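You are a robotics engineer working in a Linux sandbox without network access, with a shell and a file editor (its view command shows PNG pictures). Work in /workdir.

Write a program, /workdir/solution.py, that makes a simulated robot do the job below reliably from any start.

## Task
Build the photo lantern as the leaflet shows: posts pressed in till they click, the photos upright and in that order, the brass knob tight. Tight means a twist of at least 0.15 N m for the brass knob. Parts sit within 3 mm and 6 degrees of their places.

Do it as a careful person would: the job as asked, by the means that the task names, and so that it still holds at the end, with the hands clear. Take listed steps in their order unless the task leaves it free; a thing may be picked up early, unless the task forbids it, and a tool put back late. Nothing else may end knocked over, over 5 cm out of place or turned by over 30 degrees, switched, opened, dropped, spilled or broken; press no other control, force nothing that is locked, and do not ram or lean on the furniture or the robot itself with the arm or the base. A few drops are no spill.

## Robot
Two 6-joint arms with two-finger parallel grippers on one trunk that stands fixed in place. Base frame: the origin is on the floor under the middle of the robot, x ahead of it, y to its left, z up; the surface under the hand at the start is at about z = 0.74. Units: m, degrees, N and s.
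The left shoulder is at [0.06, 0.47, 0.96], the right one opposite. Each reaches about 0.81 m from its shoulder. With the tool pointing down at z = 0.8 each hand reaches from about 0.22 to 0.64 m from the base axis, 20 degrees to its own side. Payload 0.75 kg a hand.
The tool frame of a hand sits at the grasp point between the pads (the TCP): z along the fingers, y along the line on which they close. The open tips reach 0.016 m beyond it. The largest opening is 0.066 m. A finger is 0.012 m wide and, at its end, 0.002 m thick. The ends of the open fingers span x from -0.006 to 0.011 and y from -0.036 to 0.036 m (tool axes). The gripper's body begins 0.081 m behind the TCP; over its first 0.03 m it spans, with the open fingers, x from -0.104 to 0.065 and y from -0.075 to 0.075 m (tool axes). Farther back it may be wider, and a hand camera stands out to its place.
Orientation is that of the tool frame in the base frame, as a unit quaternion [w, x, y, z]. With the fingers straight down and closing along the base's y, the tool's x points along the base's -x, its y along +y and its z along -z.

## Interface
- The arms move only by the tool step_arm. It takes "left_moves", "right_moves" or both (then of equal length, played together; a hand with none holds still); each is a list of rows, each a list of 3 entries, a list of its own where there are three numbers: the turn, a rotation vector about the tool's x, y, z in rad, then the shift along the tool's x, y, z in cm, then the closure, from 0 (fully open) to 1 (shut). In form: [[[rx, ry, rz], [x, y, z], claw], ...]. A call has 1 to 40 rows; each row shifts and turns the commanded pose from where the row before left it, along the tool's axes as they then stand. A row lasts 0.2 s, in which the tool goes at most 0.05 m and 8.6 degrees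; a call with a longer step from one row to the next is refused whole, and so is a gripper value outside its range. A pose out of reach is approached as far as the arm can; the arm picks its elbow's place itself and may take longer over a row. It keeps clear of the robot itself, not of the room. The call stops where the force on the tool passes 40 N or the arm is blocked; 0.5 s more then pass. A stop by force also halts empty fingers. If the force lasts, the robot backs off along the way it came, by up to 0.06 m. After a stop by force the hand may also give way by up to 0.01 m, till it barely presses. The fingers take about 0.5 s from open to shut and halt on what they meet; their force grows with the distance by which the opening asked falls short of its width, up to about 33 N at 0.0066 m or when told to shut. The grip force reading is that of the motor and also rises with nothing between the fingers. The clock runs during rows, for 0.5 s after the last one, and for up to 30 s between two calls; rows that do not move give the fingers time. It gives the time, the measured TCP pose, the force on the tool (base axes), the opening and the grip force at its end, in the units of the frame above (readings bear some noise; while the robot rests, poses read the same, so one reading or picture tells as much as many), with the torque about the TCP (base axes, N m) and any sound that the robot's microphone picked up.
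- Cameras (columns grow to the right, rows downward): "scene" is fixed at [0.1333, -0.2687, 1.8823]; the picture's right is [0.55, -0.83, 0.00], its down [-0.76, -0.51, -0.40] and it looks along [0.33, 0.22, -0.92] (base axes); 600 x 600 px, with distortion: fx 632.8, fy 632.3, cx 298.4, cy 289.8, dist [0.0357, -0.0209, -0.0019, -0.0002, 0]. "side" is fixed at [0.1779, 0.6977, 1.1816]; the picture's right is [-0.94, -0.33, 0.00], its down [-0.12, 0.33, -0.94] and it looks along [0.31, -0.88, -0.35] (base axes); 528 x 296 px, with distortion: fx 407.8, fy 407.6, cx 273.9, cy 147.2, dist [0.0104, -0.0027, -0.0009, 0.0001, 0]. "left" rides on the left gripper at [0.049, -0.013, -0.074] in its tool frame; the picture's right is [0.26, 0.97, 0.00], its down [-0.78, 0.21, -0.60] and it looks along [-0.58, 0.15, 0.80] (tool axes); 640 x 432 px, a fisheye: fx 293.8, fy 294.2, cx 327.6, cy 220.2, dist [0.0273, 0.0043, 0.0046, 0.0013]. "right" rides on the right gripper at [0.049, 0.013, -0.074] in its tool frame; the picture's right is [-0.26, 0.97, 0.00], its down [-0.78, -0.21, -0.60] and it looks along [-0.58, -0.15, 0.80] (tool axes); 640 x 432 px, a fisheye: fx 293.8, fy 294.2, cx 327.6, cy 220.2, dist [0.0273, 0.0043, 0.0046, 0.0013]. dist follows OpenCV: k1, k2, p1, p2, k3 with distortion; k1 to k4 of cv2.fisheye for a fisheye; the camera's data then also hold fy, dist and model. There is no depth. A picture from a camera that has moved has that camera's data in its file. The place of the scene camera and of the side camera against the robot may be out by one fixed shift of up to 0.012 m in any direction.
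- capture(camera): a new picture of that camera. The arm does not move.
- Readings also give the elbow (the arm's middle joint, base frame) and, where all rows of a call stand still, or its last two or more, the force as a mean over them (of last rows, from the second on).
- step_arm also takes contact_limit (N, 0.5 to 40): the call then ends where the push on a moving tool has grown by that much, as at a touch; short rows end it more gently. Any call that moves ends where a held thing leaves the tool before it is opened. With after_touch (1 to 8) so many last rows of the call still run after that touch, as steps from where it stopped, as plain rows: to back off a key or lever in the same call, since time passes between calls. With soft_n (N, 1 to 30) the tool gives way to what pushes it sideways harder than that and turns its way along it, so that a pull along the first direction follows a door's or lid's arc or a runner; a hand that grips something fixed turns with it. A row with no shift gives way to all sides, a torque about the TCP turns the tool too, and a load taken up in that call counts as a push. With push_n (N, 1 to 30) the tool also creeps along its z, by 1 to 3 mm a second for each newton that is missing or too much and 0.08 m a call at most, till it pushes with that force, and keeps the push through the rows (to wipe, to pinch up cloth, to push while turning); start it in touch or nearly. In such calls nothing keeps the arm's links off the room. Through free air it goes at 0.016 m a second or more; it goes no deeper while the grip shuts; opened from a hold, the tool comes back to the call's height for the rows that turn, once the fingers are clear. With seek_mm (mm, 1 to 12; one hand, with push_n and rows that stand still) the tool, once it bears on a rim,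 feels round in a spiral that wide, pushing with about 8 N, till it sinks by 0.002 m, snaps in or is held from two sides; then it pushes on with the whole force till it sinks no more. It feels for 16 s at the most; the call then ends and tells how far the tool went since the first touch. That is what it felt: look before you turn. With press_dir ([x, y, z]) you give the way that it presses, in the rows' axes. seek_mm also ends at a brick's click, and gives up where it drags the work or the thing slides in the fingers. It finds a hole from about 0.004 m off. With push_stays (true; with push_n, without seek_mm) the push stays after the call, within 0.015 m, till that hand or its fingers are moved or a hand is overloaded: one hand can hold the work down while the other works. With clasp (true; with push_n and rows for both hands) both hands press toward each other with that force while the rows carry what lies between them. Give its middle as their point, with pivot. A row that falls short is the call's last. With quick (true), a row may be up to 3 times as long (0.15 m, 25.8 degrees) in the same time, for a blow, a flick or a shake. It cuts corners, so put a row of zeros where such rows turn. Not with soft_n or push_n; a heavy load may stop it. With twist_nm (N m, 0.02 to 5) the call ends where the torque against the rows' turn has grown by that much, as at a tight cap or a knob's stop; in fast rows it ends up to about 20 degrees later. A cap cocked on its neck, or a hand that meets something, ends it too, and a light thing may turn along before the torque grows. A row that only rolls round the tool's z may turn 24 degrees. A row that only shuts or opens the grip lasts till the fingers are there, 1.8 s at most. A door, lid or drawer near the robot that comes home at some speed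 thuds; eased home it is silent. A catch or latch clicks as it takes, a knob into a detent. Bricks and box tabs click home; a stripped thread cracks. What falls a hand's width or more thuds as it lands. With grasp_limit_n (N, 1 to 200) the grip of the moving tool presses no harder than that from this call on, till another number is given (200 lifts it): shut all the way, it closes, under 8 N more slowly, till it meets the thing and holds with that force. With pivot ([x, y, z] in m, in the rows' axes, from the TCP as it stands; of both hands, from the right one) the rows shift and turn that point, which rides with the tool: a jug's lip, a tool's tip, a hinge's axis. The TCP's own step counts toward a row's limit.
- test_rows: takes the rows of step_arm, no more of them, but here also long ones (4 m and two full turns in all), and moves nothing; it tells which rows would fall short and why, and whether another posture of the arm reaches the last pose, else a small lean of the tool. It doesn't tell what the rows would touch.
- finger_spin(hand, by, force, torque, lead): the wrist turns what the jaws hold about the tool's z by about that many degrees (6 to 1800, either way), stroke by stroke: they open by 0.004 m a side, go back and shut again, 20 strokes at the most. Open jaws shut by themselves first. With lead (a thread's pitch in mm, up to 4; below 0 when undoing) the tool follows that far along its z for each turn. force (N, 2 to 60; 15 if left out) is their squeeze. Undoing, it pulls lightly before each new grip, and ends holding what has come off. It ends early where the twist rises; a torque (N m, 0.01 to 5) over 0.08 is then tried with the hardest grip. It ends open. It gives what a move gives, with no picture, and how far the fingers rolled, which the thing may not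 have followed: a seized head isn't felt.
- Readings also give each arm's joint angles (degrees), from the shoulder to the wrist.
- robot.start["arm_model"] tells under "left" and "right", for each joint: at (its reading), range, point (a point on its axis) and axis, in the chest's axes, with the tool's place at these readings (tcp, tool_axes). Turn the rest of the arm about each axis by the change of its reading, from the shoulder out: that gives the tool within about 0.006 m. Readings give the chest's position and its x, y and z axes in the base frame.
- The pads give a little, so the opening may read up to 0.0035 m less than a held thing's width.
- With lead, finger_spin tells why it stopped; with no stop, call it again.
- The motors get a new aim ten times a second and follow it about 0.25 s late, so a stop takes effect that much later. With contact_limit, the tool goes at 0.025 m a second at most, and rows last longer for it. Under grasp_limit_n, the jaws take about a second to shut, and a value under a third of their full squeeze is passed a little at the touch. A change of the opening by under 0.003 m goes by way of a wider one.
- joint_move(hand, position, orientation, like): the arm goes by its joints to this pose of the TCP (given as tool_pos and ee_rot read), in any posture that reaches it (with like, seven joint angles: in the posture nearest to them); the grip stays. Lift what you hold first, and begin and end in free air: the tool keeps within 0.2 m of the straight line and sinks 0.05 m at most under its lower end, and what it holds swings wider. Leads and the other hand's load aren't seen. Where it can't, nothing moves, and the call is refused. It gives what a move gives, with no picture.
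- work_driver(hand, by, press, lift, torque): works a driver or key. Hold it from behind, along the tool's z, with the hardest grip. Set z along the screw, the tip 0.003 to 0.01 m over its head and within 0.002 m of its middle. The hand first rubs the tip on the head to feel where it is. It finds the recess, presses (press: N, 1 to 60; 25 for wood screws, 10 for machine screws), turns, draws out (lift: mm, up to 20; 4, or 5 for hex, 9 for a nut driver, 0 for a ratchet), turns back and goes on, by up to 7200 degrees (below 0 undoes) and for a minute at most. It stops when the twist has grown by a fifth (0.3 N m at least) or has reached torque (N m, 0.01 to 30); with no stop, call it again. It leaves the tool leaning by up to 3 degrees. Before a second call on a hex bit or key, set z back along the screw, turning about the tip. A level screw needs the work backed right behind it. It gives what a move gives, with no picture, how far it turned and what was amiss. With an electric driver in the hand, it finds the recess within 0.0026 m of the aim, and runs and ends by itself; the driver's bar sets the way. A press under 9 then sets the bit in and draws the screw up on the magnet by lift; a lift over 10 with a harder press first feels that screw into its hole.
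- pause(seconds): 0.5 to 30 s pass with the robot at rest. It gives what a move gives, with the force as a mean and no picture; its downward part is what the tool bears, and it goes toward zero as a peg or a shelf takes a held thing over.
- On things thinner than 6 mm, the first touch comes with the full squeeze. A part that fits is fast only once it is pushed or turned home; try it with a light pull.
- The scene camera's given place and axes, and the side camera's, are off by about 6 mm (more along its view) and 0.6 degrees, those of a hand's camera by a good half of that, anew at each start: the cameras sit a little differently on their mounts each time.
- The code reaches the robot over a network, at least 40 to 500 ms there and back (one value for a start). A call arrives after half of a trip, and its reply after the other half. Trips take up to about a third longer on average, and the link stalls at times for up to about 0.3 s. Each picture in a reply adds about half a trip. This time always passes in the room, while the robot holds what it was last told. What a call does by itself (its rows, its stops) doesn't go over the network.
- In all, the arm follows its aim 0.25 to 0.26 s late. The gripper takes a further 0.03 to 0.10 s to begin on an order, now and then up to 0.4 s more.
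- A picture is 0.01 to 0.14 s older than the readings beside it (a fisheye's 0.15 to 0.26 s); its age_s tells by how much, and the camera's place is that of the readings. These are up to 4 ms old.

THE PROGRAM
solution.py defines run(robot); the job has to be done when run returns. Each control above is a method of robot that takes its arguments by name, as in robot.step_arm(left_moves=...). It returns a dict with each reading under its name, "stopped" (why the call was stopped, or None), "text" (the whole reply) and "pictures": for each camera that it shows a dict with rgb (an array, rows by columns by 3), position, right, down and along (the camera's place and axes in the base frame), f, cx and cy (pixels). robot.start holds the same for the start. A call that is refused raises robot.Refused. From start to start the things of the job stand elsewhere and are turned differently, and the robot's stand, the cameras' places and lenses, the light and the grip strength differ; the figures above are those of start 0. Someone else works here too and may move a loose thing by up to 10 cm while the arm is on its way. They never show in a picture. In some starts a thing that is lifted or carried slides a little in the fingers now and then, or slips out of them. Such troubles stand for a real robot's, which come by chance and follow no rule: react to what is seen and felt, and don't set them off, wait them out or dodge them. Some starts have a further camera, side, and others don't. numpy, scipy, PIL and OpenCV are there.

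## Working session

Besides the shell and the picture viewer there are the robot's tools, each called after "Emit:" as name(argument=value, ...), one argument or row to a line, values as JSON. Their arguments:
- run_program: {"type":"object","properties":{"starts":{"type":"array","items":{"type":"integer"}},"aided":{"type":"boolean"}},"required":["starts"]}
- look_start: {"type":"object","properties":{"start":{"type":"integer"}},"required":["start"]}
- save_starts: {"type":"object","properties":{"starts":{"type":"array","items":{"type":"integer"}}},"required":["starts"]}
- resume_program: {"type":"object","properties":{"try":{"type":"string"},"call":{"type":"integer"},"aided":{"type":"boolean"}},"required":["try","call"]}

Start 0 reads:
t: 0.0
left_tool_pos: [0.3291, 0.1312, 1.0453]
left_ee_rot: [-0.003, 0.001, 1.0, 0.005]
left_contact_force: [0.5, -0.2, 0.3]
left_torque: [0.02, 0.02, -0.01]
left_width: 0.066
left_grasp_force: 0.0
left_joint angles: [51.6, 15.1, 0.0, 72.9, 0.0, 92.8, 51.4]
left_elbow: [0.1439, 0.3641, 1.2339]
right_tool_pos: [0.3115, -0.7332, 1.044]
right_ee_rot: [-0.013, 0.0, 1.0, 0.013]
right_contact_force: [0.0, -0.8, 0.2]
right_torque: [-0.01, 0.0, 0.02]
right_width: 0.066
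right_grasp_force: 0.1
right_joint angles: [-46.3, 2.3, 0.0, 90.2, 0.0, 89.6, -46.3]
right_elbow: [0.11, -0.5219, 1.2572]
chest position: [-0.0001, 0.0, 0.96]
chest axes: [[1.0, 0.0, 0.0], [0.0, 1.0, 0.0], [0.0, 0.0, 1.0]]
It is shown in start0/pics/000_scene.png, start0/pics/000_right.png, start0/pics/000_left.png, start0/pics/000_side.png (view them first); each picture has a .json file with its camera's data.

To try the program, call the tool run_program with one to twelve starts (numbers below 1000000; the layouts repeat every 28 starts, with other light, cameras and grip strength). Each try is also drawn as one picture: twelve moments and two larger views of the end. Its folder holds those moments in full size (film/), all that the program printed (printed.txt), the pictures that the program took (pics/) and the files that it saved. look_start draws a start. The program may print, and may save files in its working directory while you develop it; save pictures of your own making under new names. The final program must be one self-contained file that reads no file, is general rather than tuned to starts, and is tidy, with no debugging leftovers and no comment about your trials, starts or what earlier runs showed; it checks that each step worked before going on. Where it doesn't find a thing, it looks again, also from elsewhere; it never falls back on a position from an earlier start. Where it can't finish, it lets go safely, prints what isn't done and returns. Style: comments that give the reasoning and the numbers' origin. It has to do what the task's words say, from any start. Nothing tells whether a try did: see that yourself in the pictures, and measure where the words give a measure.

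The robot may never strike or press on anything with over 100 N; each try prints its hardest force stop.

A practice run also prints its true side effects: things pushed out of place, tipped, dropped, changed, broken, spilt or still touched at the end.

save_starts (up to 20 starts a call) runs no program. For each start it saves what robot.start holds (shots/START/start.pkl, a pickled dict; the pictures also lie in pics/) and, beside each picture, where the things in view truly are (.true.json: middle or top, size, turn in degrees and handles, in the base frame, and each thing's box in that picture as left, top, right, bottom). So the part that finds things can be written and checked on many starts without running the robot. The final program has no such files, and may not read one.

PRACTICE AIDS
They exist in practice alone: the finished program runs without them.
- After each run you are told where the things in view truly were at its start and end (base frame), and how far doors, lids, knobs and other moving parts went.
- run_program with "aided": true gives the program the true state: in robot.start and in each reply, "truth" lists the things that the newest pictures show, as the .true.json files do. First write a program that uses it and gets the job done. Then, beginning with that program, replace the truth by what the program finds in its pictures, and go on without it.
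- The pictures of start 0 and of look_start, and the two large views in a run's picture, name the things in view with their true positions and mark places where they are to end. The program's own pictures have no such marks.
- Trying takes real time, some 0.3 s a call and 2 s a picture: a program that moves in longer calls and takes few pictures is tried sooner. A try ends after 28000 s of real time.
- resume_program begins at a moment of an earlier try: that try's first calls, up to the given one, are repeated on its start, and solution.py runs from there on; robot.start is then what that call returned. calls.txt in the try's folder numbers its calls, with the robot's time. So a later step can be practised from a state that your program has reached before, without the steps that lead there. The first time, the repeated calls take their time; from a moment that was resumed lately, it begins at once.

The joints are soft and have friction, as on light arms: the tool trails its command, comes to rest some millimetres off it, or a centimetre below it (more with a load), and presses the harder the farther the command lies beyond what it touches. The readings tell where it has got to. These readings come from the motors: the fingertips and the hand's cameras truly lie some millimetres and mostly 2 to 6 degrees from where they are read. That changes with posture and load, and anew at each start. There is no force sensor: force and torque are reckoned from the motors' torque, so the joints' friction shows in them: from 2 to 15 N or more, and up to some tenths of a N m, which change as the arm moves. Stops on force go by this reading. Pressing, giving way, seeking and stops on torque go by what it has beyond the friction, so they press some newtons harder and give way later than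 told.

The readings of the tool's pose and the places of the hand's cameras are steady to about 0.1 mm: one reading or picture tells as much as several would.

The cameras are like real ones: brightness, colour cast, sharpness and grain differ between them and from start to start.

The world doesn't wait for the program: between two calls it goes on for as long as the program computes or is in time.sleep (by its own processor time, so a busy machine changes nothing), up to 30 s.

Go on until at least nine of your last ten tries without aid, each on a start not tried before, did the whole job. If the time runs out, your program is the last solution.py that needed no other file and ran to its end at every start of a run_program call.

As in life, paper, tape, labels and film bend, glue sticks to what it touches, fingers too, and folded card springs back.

```bash
cd /workdir; ls -laR . | head -50; for f in start0/pics/*.json; do echo $f; cat $f; echo; done; nproc; free -g; python3 -c "import cv2,numpy,scipy;print(cv2.__version__,numpy.__version__,scipy.__version__)"; pip list 2>/dev/null
```

```text
.:
total 16
drwxr-xr-x  4 agent agent 4096 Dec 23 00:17 .
drwxr-xr-x 22 root  root  4096 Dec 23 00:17 ..
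drwxr-xr-x  2 agent agent 4096 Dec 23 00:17 pics
drwxr-xr-x  3 agent agent 4096 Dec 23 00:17 start0

./pics:
total 8
drwxr-xr-x 2 agent agent 4096 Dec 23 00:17 .
drwxr-xr-x 4 agent agent 4096 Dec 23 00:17 ..

./start0:
total 12
drwxr-xr-x 3 agent agent 4096 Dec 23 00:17 .
drwxr-xr-x 4 agent agent 4096 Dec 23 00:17 ..
drwxr-xr-x 2 agent agent 4096 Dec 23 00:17 pics

./start0/pics:
total 1484
drwxr-xr-x 2 agent agent   4096 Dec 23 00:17 .
drwxr-xr-x 3 agent agent   4096 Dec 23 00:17 ..
-rw-r--r-- 1 agent agent    270 Jan  1  1970 000_left.json
-rw-r--r-- 1 agent agent 372504 Jan  1  1970 000_left.png
-rw-r--r-- 1 agent agent    274 Jan  1  1970 000_right.json
-rw-r--r-- 1 agent agent 334902 Jan  1  1970 000_right.png
-rw-r--r-- 1 agent agent    276 Jan  1  1970 000_scene.json
-rw-r--r-- 1 agent agent 523619 Jan  1  1970 000_scene.png
-rw-r--r-- 1 agent agent    278 Jan  1  1970 000_side.json
-rw-r--r-- 1 agent agent 260014 Jan  1  1970 000_side.png
start0/pics/000_left.json
{"position": [0.2813, 0.1176, 1.1191], "right": [-0.2546, 0.967, 0.0129], "down": [0.781, 0.1977, 0.5925], "along": [0.5703, 0.161, -0.8056], "f": 293.8, "cx": 327.6, "cy": 220.2, "fy": 294.2, "dist": [0.0273, 0.0043, 0.0046, 0.0013], "model": "fisheye", "age_s": 0.171}
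start0/pics/000_right.json
{"position": [0.2642, -0.7224, 1.1204], "right": [0.2566, 0.9664, 0.019], "down": [0.7912, -0.2213, 0.5701], "along": [0.5551, -0.1313, -0.8213], "f": 293.8, "cx": 327.6, "cy": 220.2, "fy": 294.2, "dist": [0.0273, 0.0043, 0.0046, 0.0013], "model": "fisheye", "age_s": 0.203}
start0/pics/000_scene.json
{"position": [0.1333, -0.2687, 1.8823], "right": [0.5517, -0.834, 0.0], "down": [-0.764, -0.5054, -0.401], "along": [0.3345, 0.2212, -0.9161], "f": 632.8, "cx": 298.4, "cy": 289.8, "fy": 632.3, "dist": [0.0357, -0.0209, -0.0019, -0.0002, 0], "model": "radial", "age_s": 0.052}
start0/pics/000_side.json
{"position": [0.1779, 0.6977, 1.1816], "right": [-0.9429, -0.3331, 0.0], "down": [-0.1151, 0.3259, -0.9384], "along": [0.3125, -0.8848, -0.3456], "f": 407.8, "cx": 273.9, "cy": 147.2, "fy": 407.6, "dist": [0.0104, -0.0027, -0.0009, 0.0001, 0], "model": "radial", "age_s": 0.039}
2
               total        used        free      shared  buff/cache   available
Mem:               3           0           3           0           0           3
Swap:              0           0           0
4.12.0 2.3.5 1.16.1
```

View /workdir/start0/pics/000_scene.png

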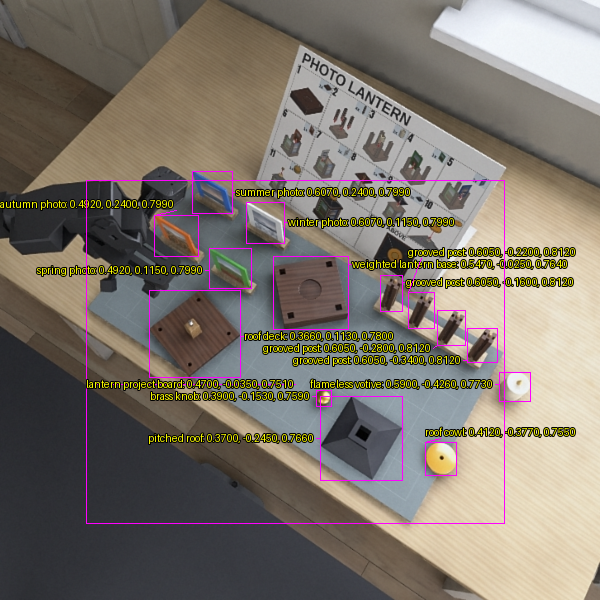

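View /workdir/start0/pics/000_right.png

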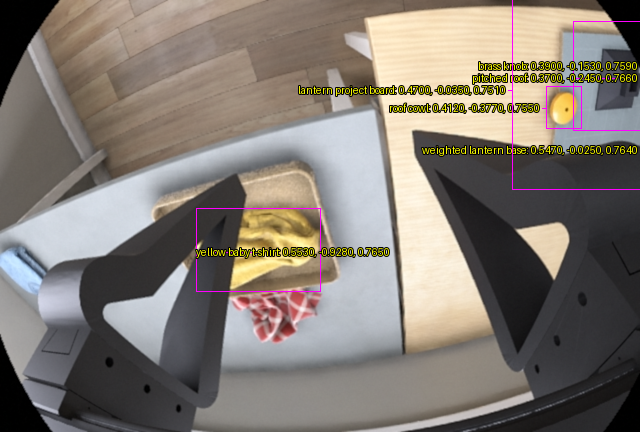

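View /workdir/start0/pics/000_left.png

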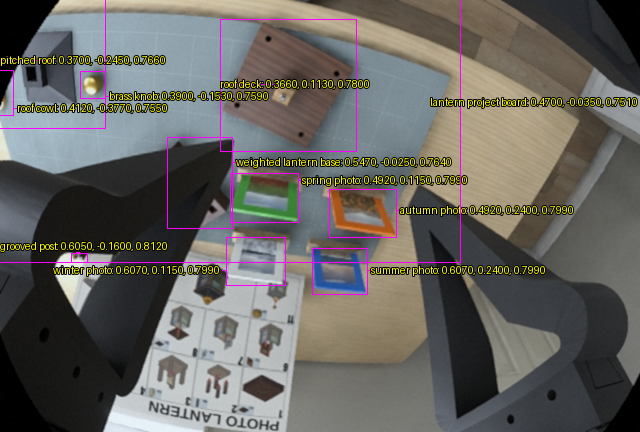

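View /workdir/start0/pics/000_side.png

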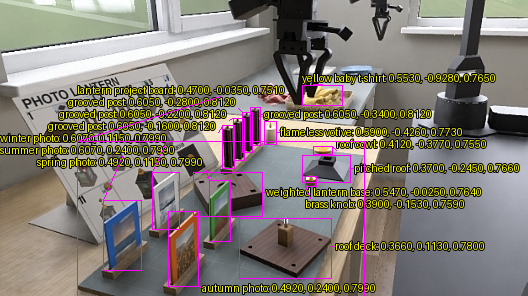

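Emit:
save_starts(
  starts=[0,1,2,3,4,5,6,7,8,9,10,11,12,13,14,15,16,17,18,19],
)

```text
shots/0: start.pkl, pics/000_scene.true.json, pics/000_right.true.json, pics/000_left.true.json, pics/000_side.true.json
shots/1: start.pkl, pics/000_scene.true.json, pics/000_right.true.json, pics/000_left.true.json, pics/000_side.true.json
shots/2: start.pkl, pics/000_scene.true.json, pics/000_right.true.json, pics/000_left.true.json, pics/000_side.true.json
shots/3: start.pkl, pics/000_scene.true.json, pics/000_right.true.json, pics/000_left.true.json, pics/000_side.true.json
shots/4: start.pkl, pics/000_scene.true.json, pics/000_right.true.json, pics/000_left.true.json, pics/000_side.true.json
shots/5: start.pkl, pics/000_scene.true.json, pics/000_right.true.json, pics/000_left.true.json, pics/000_side.true.json
shots/6: start.pkl, pics/000_scene.true.json, pics/000_right.true.json, pics/000_left.true.json, pics/000_side.true.json
shots/7: start.pkl, pics/000_scene.true.json, pics/000_right.true.json, pics/000_left.true.json, pics/000_side.true.json
shots/8: start.pkl, pics/000_scene.true.json, pics/000_right.true.json, pics/000_left.true.json, pics/000_side.true.json
shots/9: start.pkl, pics/000_scene.true.json, pics/000_right.true.json, pics/000_left.true.json, pics/000_side.true.json
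shots/10: start.pkl, pics/000_scene.true.json, pics/000_right.true.json, pics/000_left.true.json, pics/000_side.true.json
shots/11: start.pkl, pics/000_scene.true.json, pics/000_right.true.json, pics/000_left.true.json, pics/000_side.true.json
shots/12: start.pkl, pics/000_scene.true.json, pics/000_right.true.json, pics/000_left.true.json, pics/000_side.true.json
shots/13: start.pkl, pics/000_scene.true.json, pics/000_right.true.json, pics/000_left.true.json, pics/000_side.true.json
shots/14: start.pkl, pics/000_scene.true.json, pics/000_right.true.json, pics/000_left.true.json, pics/000_side.true.json
shots/15: start.pkl, pics/000_scene.true.json, pics/000_right.true.json, pics/000_left.true.json, pics/000_side.true.json
shots/16: start.pkl, pics/000_scene.true.json, pics/000_right.true.json, pics/000_left.true.json, pics/000_side.true.json
shots/17: start.pkl, pics/000_scene.true.json, pics/000_right.true.json, pics/000_left.true.json, pics/000_side.true.json
shots/18: start.pkl, pics/000_scene.true.json, pics/000_right.true.json, pics/000_left.true.json, pics/000_side.true.json
shots/19: start.pkl, pics/000_scene.true.json, pics/000_right.true.json, pics/000_left.true.json, pics/000_side.true.json
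```

Emit:
save_starts(
  starts=[20,21,22,23,24,25,26,27,28,29,30,31,32,33,34,35,36,37,38,39],
)

```text
shots/20: start.pkl, pics/000_scene.true.json, pics/000_right.true.json, pics/000_left.true.json, pics/000_side.true.json
shots/21: start.pkl, pics/000_scene.true.json, pics/000_right.true.json, pics/000_left.true.json, pics/000_side.true.json
shots/22: start.pkl, pics/000_scene.true.json, pics/000_right.true.json, pics/000_left.true.json, pics/000_side.true.json
shots/23: start.pkl, pics/000_scene.true.json, pics/000_right.true.json, pics/000_left.true.json, pics/000_side.true.json
shots/24: start.pkl, pics/000_scene.true.json, pics/000_right.true.json, pics/000_left.true.json, pics/000_side.true.json
shots/25: start.pkl, pics/000_scene.true.json, pics/000_right.true.json, pics/000_left.true.json, pics/000_side.true.json
shots/26: start.pkl, pics/000_scene.true.json, pics/000_right.true.json, pics/000_left.true.json, pics/000_side.true.json
shots/27: start.pkl, pics/000_scene.true.json, pics/000_right.true.json, pics/000_left.true.json, pics/000_side.true.json
shots/28: start.pkl, pics/000_scene.true.json, pics/000_right.true.json, pics/000_left.true.json, pics/000_side.true.json
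shots/29: start.pkl, pics/000_scene.true.json, pics/000_right.true.json, pics/000_left.true.json, pics/000_side.true.json
shots/30: start.pkl, pics/000_scene.true.json, pics/000_right.true.json, pics/000_left.true.json, pics/000_side.true.json
shots/31: start.pkl, pics/000_scene.true.json, pics/000_right.true.json, pics/000_left.true.json, pics/000_side.true.json
shots/32: start.pkl, pics/000_scene.true.json, pics/000_right.true.json, pics/000_left.true.json, pics/000_side.true.json
shots/33: start.pkl, pics/000_scene.true.json, pics/000_right.true.json, pics/000_left.true.json, pics/000_side.true.json
shots/34: start.pkl, pics/000_scene.true.json, pics/000_right.true.json, pics/000_left.true.json, pics/000_side.true.json
shots/35: start.pkl, pics/000_scene.true.json, pics/000_right.true.json, pics/000_left.true.json, pics/000_side.true.json
shots/36: start.pkl, pics/000_scene.true.json, pics/000_right.true.json, pics/000_left.true.json, pics/000_side.true.json
shots/37: start.pkl, pics/000_scene.true.json, pics/000_right.true.json, pics/000_left.true.json, pics/000_side.true.json
shots/38: start.pkl, pics/000_scene.true.json, pics/000_right.true.json, pics/000_left.true.json, pics/000_side.true.json
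shots/39: start.pkl, pics/000_scene.true.json, pics/000_right.true.json, pics/000_left.true.json, pics/000_side.true.json
```

```bash
cd /workdir; ls -la shots/0 shots/0/pics; cat shots/0/pics/000_scene.true.json; python3 -c "
import pickle
d=pickle.load(open('shots/0/start.pkl','rb'))
for k,v in d.items():
    if k=='pictures':
        for c,p in v.items(): print(c,{a:(b if a!='rgb' else b.shape) for a,b in p.items()})
    else: print(k,repr(v))
"
```

```text
shots/0:
total 3152
drwxr-xr-x  3 agent agent    4096 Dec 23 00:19 .
drwxr-xr-x 42 agent agent    4096 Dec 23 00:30 ..
drwxr-xr-x  2 agent agent    4096 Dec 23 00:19 pics
-rw-r--r--  1 agent agent 3213190 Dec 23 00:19 start.pkl

shots/0/pics:
total 1464
drwxr-xr-x 2 agent agent   4096 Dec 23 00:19 .
drwxr-xr-x 3 agent agent   4096 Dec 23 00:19 ..
-rw-r--r-- 1 agent agent    270 Jan  1  1970 000_left.json
-rw-r--r-- 1 agent agent 364058 Jan  1  1970 000_left.png
-rw-r--r-- 1 agent agent   2846 Jan  1  1970 000_left.true.json
-rw-r--r-- 1 agent agent    274 Jan  1  1970 000_right.json
-rw-r--r-- 1 agent agent 332868 Jan  1  1970 000_right.png
-rw-r--r-- 1 agent agent   2708 Jan  1  1970 000_right.true.json
-rw-r--r-- 1 agent agent    276 Jan  1  1970 000_scene.json
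-rw-r--r-- 1 agent agent 515098 Jan  1  1970 000_scene.png
-rw-r--r-- 1 agent agent   2971 Jan  1  1970 000_scene.true.json
-rw-r--r-- 1 agent agent    278 Jan  1  1970 000_side.json
-rw-r--r-- 1 agent agent 239046 Jan  1  1970 000_side.png
-rw-r--r-- 1 agent agent   2999 Jan  1  1970 000_side.true.json
{"time_s": 0.0, "things": [{"name": "weighted lantern base", "centre": [0.547, -0.025, 0.764], "size": [0.12, 0.12, 0.03], "yaw": -47.0, "tilt": 0, "foot_top_z": [0.749, 0.779], "box": [273, 256, 348, 329]}, {"name": "flameless votive", "centre": [0.59, -0.426, 0.773], "size": [0.04, 0.04, 0.066], "yaw": -114.0, "tilt": 0, "foot_top_z": [0.74, 0.806], "box": [499, 372, 530, 401]}, {"name": "spring photo", "centre": [0.492, 0.115, 0.799], "size": [0.078, 0.004, 0.1], "yaw": -90.0, "tilt": 3, "foot_top_z": [0.749, 0.849], "box": [209, 248, 251, 288]}, {"name": "summer photo", "centre": [0.607, 0.24, 0.799], "size": [0.078, 0.004, 0.1], "yaw": -90.0, "tilt": 3, "foot_top_z": [0.749, 0.849], "box": [192, 171, 232, 213]}, {"name": "autumn photo", "centre": [0.492, 0.24, 0.799], "size": [0.078, 0.004, 0.1], "yaw": -90.0, "tilt": 3, "foot_top_z": [0.749, 0.849], "box": [154, 215, 198, 256]}, {"name": "winter photo", "centre": [0.607, 0.115, 0.799], "size": [0.078, 0.004, 0.1], "yaw": -90.0, "tilt": 3, "foot_top_z": [0.749, 0.849], "box": [246, 202, 284, 243]}, {"name": "roof deck", "centre": [0.366, 0.113, 0.78], "size": [0.12, 0.12, 0.062], "yaw": 75.0, "tilt": 0, "foot_top_z": [0.749, 0.811], "box": [149, 290, 240, 377]}, {"name": "pitched roof", "centre": [0.37, -0.245, 0.766], "size": [0.104, 0.104, 0.034], "yaw": -90.0, "tilt": 0, "foot_top_z": [0.749, 0.783], "box": [320, 396, 402, 480]}, {"name": "roof cowl", "centre": [0.412, -0.377, 0.755], "size": [0.052, 0.049, 0.012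], "yaw": -135.0, "tilt": 0, "foot_top_z": [0.749, 0.761], "box": [425, 442, 456, 475]}, {"name": "grooved post", "centre": [0.605, -0.16, 0.812], "size": [0.02, 0.02, 0.124], "yaw": -90.0, "tilt": 0, "foot_top_z": [0.75, 0.874], "box": [380, 275, 402, 311]}, {"name": "grooved post", "centre": [0.605, -0.22, 0.812], "size": [0.02, 0.02, 0.124], "yaw": -90.0, "tilt": 0, "foot_top_z": [0.75, 0.874], "box": [408, 292, 434, 328]}, {"name": "grooved post", "centre": [0.605, -0.28, 0.812], "size": [0.02, 0.02, 0.124], "yaw": -90.0, "tilt": 0, "foot_top_z": [0.75, 0.874], "box": [437, 310, 465, 345]}, {"name": "grooved post", "centre": [0.605, -0.34, 0.812], "size": [0.02, 0.02, 0.124], "yaw": -90.0, "tilt": 0, "foot_top_z": [0.75, 0.874], "box": [467, 328, 497, 362]}, {"name": "brass knob", "centre": [0.39, -0.153, 0.759], "size": [0.026, 0.026, 0.021], "yaw": 114.0, "tilt": 0, "foot_top_z": [0.749, 0.77], "box": [316, 390, 331, 406]}, {"name": "lantern project board", "centre": [0.47, -0.035, 0.751], "size": [0.7, 0.35, 0.023], "yaw": -90.0, "tilt": 0, "foot_top_z": [0.74, 0.763], "box": [86, 180, 504, 523]}, {"name": "yellow baby t-shirt", "centre": [0.553, -0.928, 0.765], "corners": [[0.465, -0.975, 0.747], [0.577, -1.039, 0.767], [0.593, -0.819, 0.756], [0.536, -0.808, 0.766]], "top_z": 0.8, "own_corners": [[0.509, -0.907, 0.746], [0.541, -0.911, 0.747], [0.491, -0.898, 0.748], [0.584, -0.982, 0.746]], "lies_open": 0.28, "neck": [0.561, -0.859, 0.747]}]}stopped None
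text 't: 0.0\nleft_tool_pos: [0.3291, 0.1312, 1.0453]\nleft_ee_rot: [-0.003, 0.001, 1.0, 0.005]\nleft_contact_force: [0.5, -0.2, 0.3]\nleft_torque: [0.02, 0.02, -0.01]\nleft_width: 0.066\nleft_grasp_force: 0.0\nleft_joint angles: [51.6, 15.1, 0.0, 72.9, 0.0, 92.8, 51.4]\nleft_elbow: [0.1439, 0.3641, 1.2339]\nright_tool_pos: [0.3115, -0.7332, 1.044]\nright_ee_rot: [-0.013, 0.0, 1.0, 0.013]\nright_contact_force: [0.0, -0.8, 0.2]\nright_torque: [-0.01, 0.0, 0.02]\nright_width: 0.066\nright_grasp_force: 0.1\nright_joint angles: [-46.3, 2.3, 0.0, 90.2, 0.0, 89.6, -46.3]\nright_elbow: [0.11, -0.5219, 1.2572]\nchest position: [-0.0001, 0.0, 0.96]\nchest axes: [[1.0, 0.0, 0.0], [0.0, 1.0, 0.0], [0.0, 0.0, 1.0]]'
t 0.0
left_tool_pos [0.3291, 0.1312, 1.0453]
left_ee_rot [-0.003, 0.001, 1.0, 0.005]
left_contact_force [0.5, -0.2, 0.3]
left_torque [0.02, 0.02, -0.01]
left_width 0.066
left_grasp_force 0.0
left_joint angles [51.6, 15.1, 0.0, 72.9, 0.0, 92.8, 51.4]
left_elbow [0.1439, 0.3641, 1.2339]
right_tool_pos [0.3115, -0.7332, 1.044]
right_ee_rot [-0.013, 0.0, 1.0, 0.013]
right_contact_force [0.0, -0.8, 0.2]
right_torque [-0.01, 0.0, 0.02]
right_width 0.066
right_grasp_force 0.1
right_joint angles [-46.3, 2.3, 0.0, 90.2, 0.0, 89.6, -46.3]
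right_elbow [0.11, -0.5219, 1.2572]
chest position [-0.0001, 0.0, 0.96]
chest axes [[1.0, 0.0, 0.0], [0.0, 1.0, 0.0], [0.0, 0.0, 1.0]]
scene {'position': array([ 0.1333, -0.2687,  1.8823]), 'right': array([ 0.5517, -0.834 ,  0.    ]), 'down': array([-0.764 , -0.5054, -0.401 ]), 'along': array([ 0.3345,  0.2212, -0.9161]), 'f': 632.8, 'cx': 298.4, 'cy': 289.8, 'fy': 632.3, 'dist': array([ 0.0357, -0.0209, -0.0019, -0.0002,  0.    ]), 'model': 'radial', 'age_s': 0.052, 'rgb': (600, 600, 3)}
right {'position': array([ 0.2642, -0.7224,  1.1204]), 'right': array([0.2566, 0.9664, 0.019 ]), 'down': array([ 0.7912, -0.2213,  0.5701]), 'along': array([ 0.5551, -0.1313, -0.8213]), 'f': 293.8, 'cx': 327.6, 'cy': 220.2, 'fy': 294.2, 'dist': array([0.0273, 0.0043, 0.0046, 0.0013]), 'model': 'fisheye', 'age_s': 0.203, 'rgb': (432, 640, 3)}
left {'position': array([0.2813, 0.1176, 1.1191]), 'right': array([-0.2546,  0.967 ,  0.0129]), 'down': array([0.781 , 0.1977, 0.5925]), 'along': array([ 0.5703,  0.161 , -0.8056]), 'f': 293.8, 'cx': 327.6, 'cy': 220.2, 'fy': 294.2, 'dist': array([0.0273, 0.0043, 0.0046, 0.0013]), 'model': 'fisheye', 'age_s': 0.171, 'rgb': (432, 640, 3)}
side {'position': array([0.1779, 0.6977, 1.1816]), 'right': array([-0.9429, -0.3331,  0.    ]), 'down': array([-0.1151,  0.3259, -0.9384]), 'along': array([ 0.3125, -0.8848, -0.3456]), 'f': 407.8, 'cx': 273.9, 'cy': 147.2, 'fy': 407.6, 'dist': array([ 0.0104, -0.0027, -0.0009,  0.0001,  0.    ]), 'model': 'radial', 'age_s': 0.039, 'rgb': (296, 528, 3)}
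arm_model {'left': {'at': [51.55, 15.08, 0.0, 72.86, -0.03, 92.82, 51.45], 'range': [[-175.0, 175.0], [-104.0, 70.0], [0.0, 0.0], [2.0, 178.0], [-175.0, 175.0], [-105.0, 126.0], [-175.0, 175.0]], 'point': [[0.06, 0.47, -0.0481], [0.06, 0.47, 0.0], [0.06, 0.47, 0.0], [0.1443, 0.3638, 0.2742], [0.2686, 0.2073, 0.2814], [0.3307, 0.129, 0.285], [0.3299, 0.1301, 0.1802]], 'axis': [[0.0, 0.0, -1.0], [0.7832, 0.6218, 0.0], [0.0, 0.0, 0.0], [0.7832, 0.6218, 0.0], [-0.6214, 0.7827, -0.036], [0.7832, 0.6218, 0.0006], [0.0077, -0.0106, 0.9999]], 'slides': [False, False, False, False, False, False, False], 'tcp': [0.3292, 0.1312, 0.0853], 'tool_axes': [[-1.0, 0.001, 0.0069], [0.0011, 0.9999, 0.0106], [-0.0069, 0.0106, -0.9999]]}, 'right': {'at': [-46.28, 2.34, 0.0, 90.23, -0.04, 89.55, -46.34], 'range': [[-175.0, 175.0], [-104.0, 70.0], [0.0, 0.0], [2.0, 178.0], [-175.0, 175.0], [-105.0, 126.0], [-175.0, 175.0]], 'point': [[0.06, -0.47, -0.0481], [0.06, -0.47, 0.0], [0.06, -0.47, 0.0], [0.1096, -0.5219, 0.2973], [0.2477, -0.6663, 0.2883], [0.3167, -0.7385, 0.2838], [0.314, -0.7357, 0.1791]], 'axis': [[0.0, 0.0, 1.0], [0.7227, 0.6911, 0.0], [0.0, 0.0, 0.0], [0.7227, 0.6911, 0.0], [0.6904, -0.722, -0.045], [0.7227, 0.6911, -0.0007], [-0.0262, 0.0264, -0.9993]], 'slides': [False, False, False, False, False, False, False], 'tcp': [0.3116, -0.7332, 0.0842], 'tool_axes': [[-0.9997, -0.0005, 0.0254], [0.0002, 0.9997, 0.0264], [-0.0254, 0.0264, -0.9993]]}}
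```

```bash
cd /workdir; mkdir -p dev tmp; cat > dev/mont.py <<'E'
import cv2,sys,numpy as np
def mont(ims,cols,scale=1.0,labels=None):
    h=max(i.shape[0] for i in ims); w=max(i.shape[1] for i in ims)
    rows=(len(ims)+cols-1)//cols
    o=np.zeros((rows*h,cols*w,3),np.uint8)
    for k,i in enumerate(ims):
        r,c=divmod(k,cols); o[r*h:r*h+i.shape[0],c*w:c*w+i.shape[1]]=i
        if labels: cv2.putText(o,str(labels[k]),(c*w+4,r*h+18),0,0.6,(0,255,255),2)
    if scale!=1: o=cv2.resize(o,None,fx=scale,fy=scale,interpolation=cv2.INTER_AREA if scale<1 else cv2.INTER_CUBIC)
    return o
if __name__=='__main__':
    out=sys.argv[1];cols=int(sys.argv[2]);sc=float(sys.argv[3])
    fs=sys.argv[4:]
    cv2.imwrite(out,mont([cv2.imread(f) for f in fs],cols,sc,[f.replace('/pics','').replace('.png','')[-22:] for f in fs]))
E
python3 dev/mont.py tmp/a.png 4 0.8 $(for i in $(seq 0 11); do echo shots/$i/pics/000_scene.png; done)
python3 - <<'E'
import json,glob,pickle
for s in range(40):
    th={}
    posts=set()
    for f in glob.glob(f'shots/{s}/pics/*.true.json'):
        for t in json.load(open(f))['things']:
            if t['name']=='grooved post': posts.add((*t['centre'],t['yaw']))
            else: th[t['name']]=t
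    d=pickle.load(open(f'shots/{s}/start.pkl','rb'))
    print(s,d['chest position'],d['left_tool_pos'],d['right_tool_pos'],d['scene']['position'],d['scene']['f'],d['scene']['rgb'].shape,d['left']['f'],d['left']['rgb'].shape,'side' in d and d['side']['position'])
    if s<6:
        for n,t in th.items(): print('    ',n,t['centre'],t.get('size'),t.get('yaw'),t.get('tilt'))
        print('    ',sorted(posts))
E
```

```text
Traceback (most recent call last):
  File "<stdin>", line 10, in <module>
KeyError: 'scene'
```

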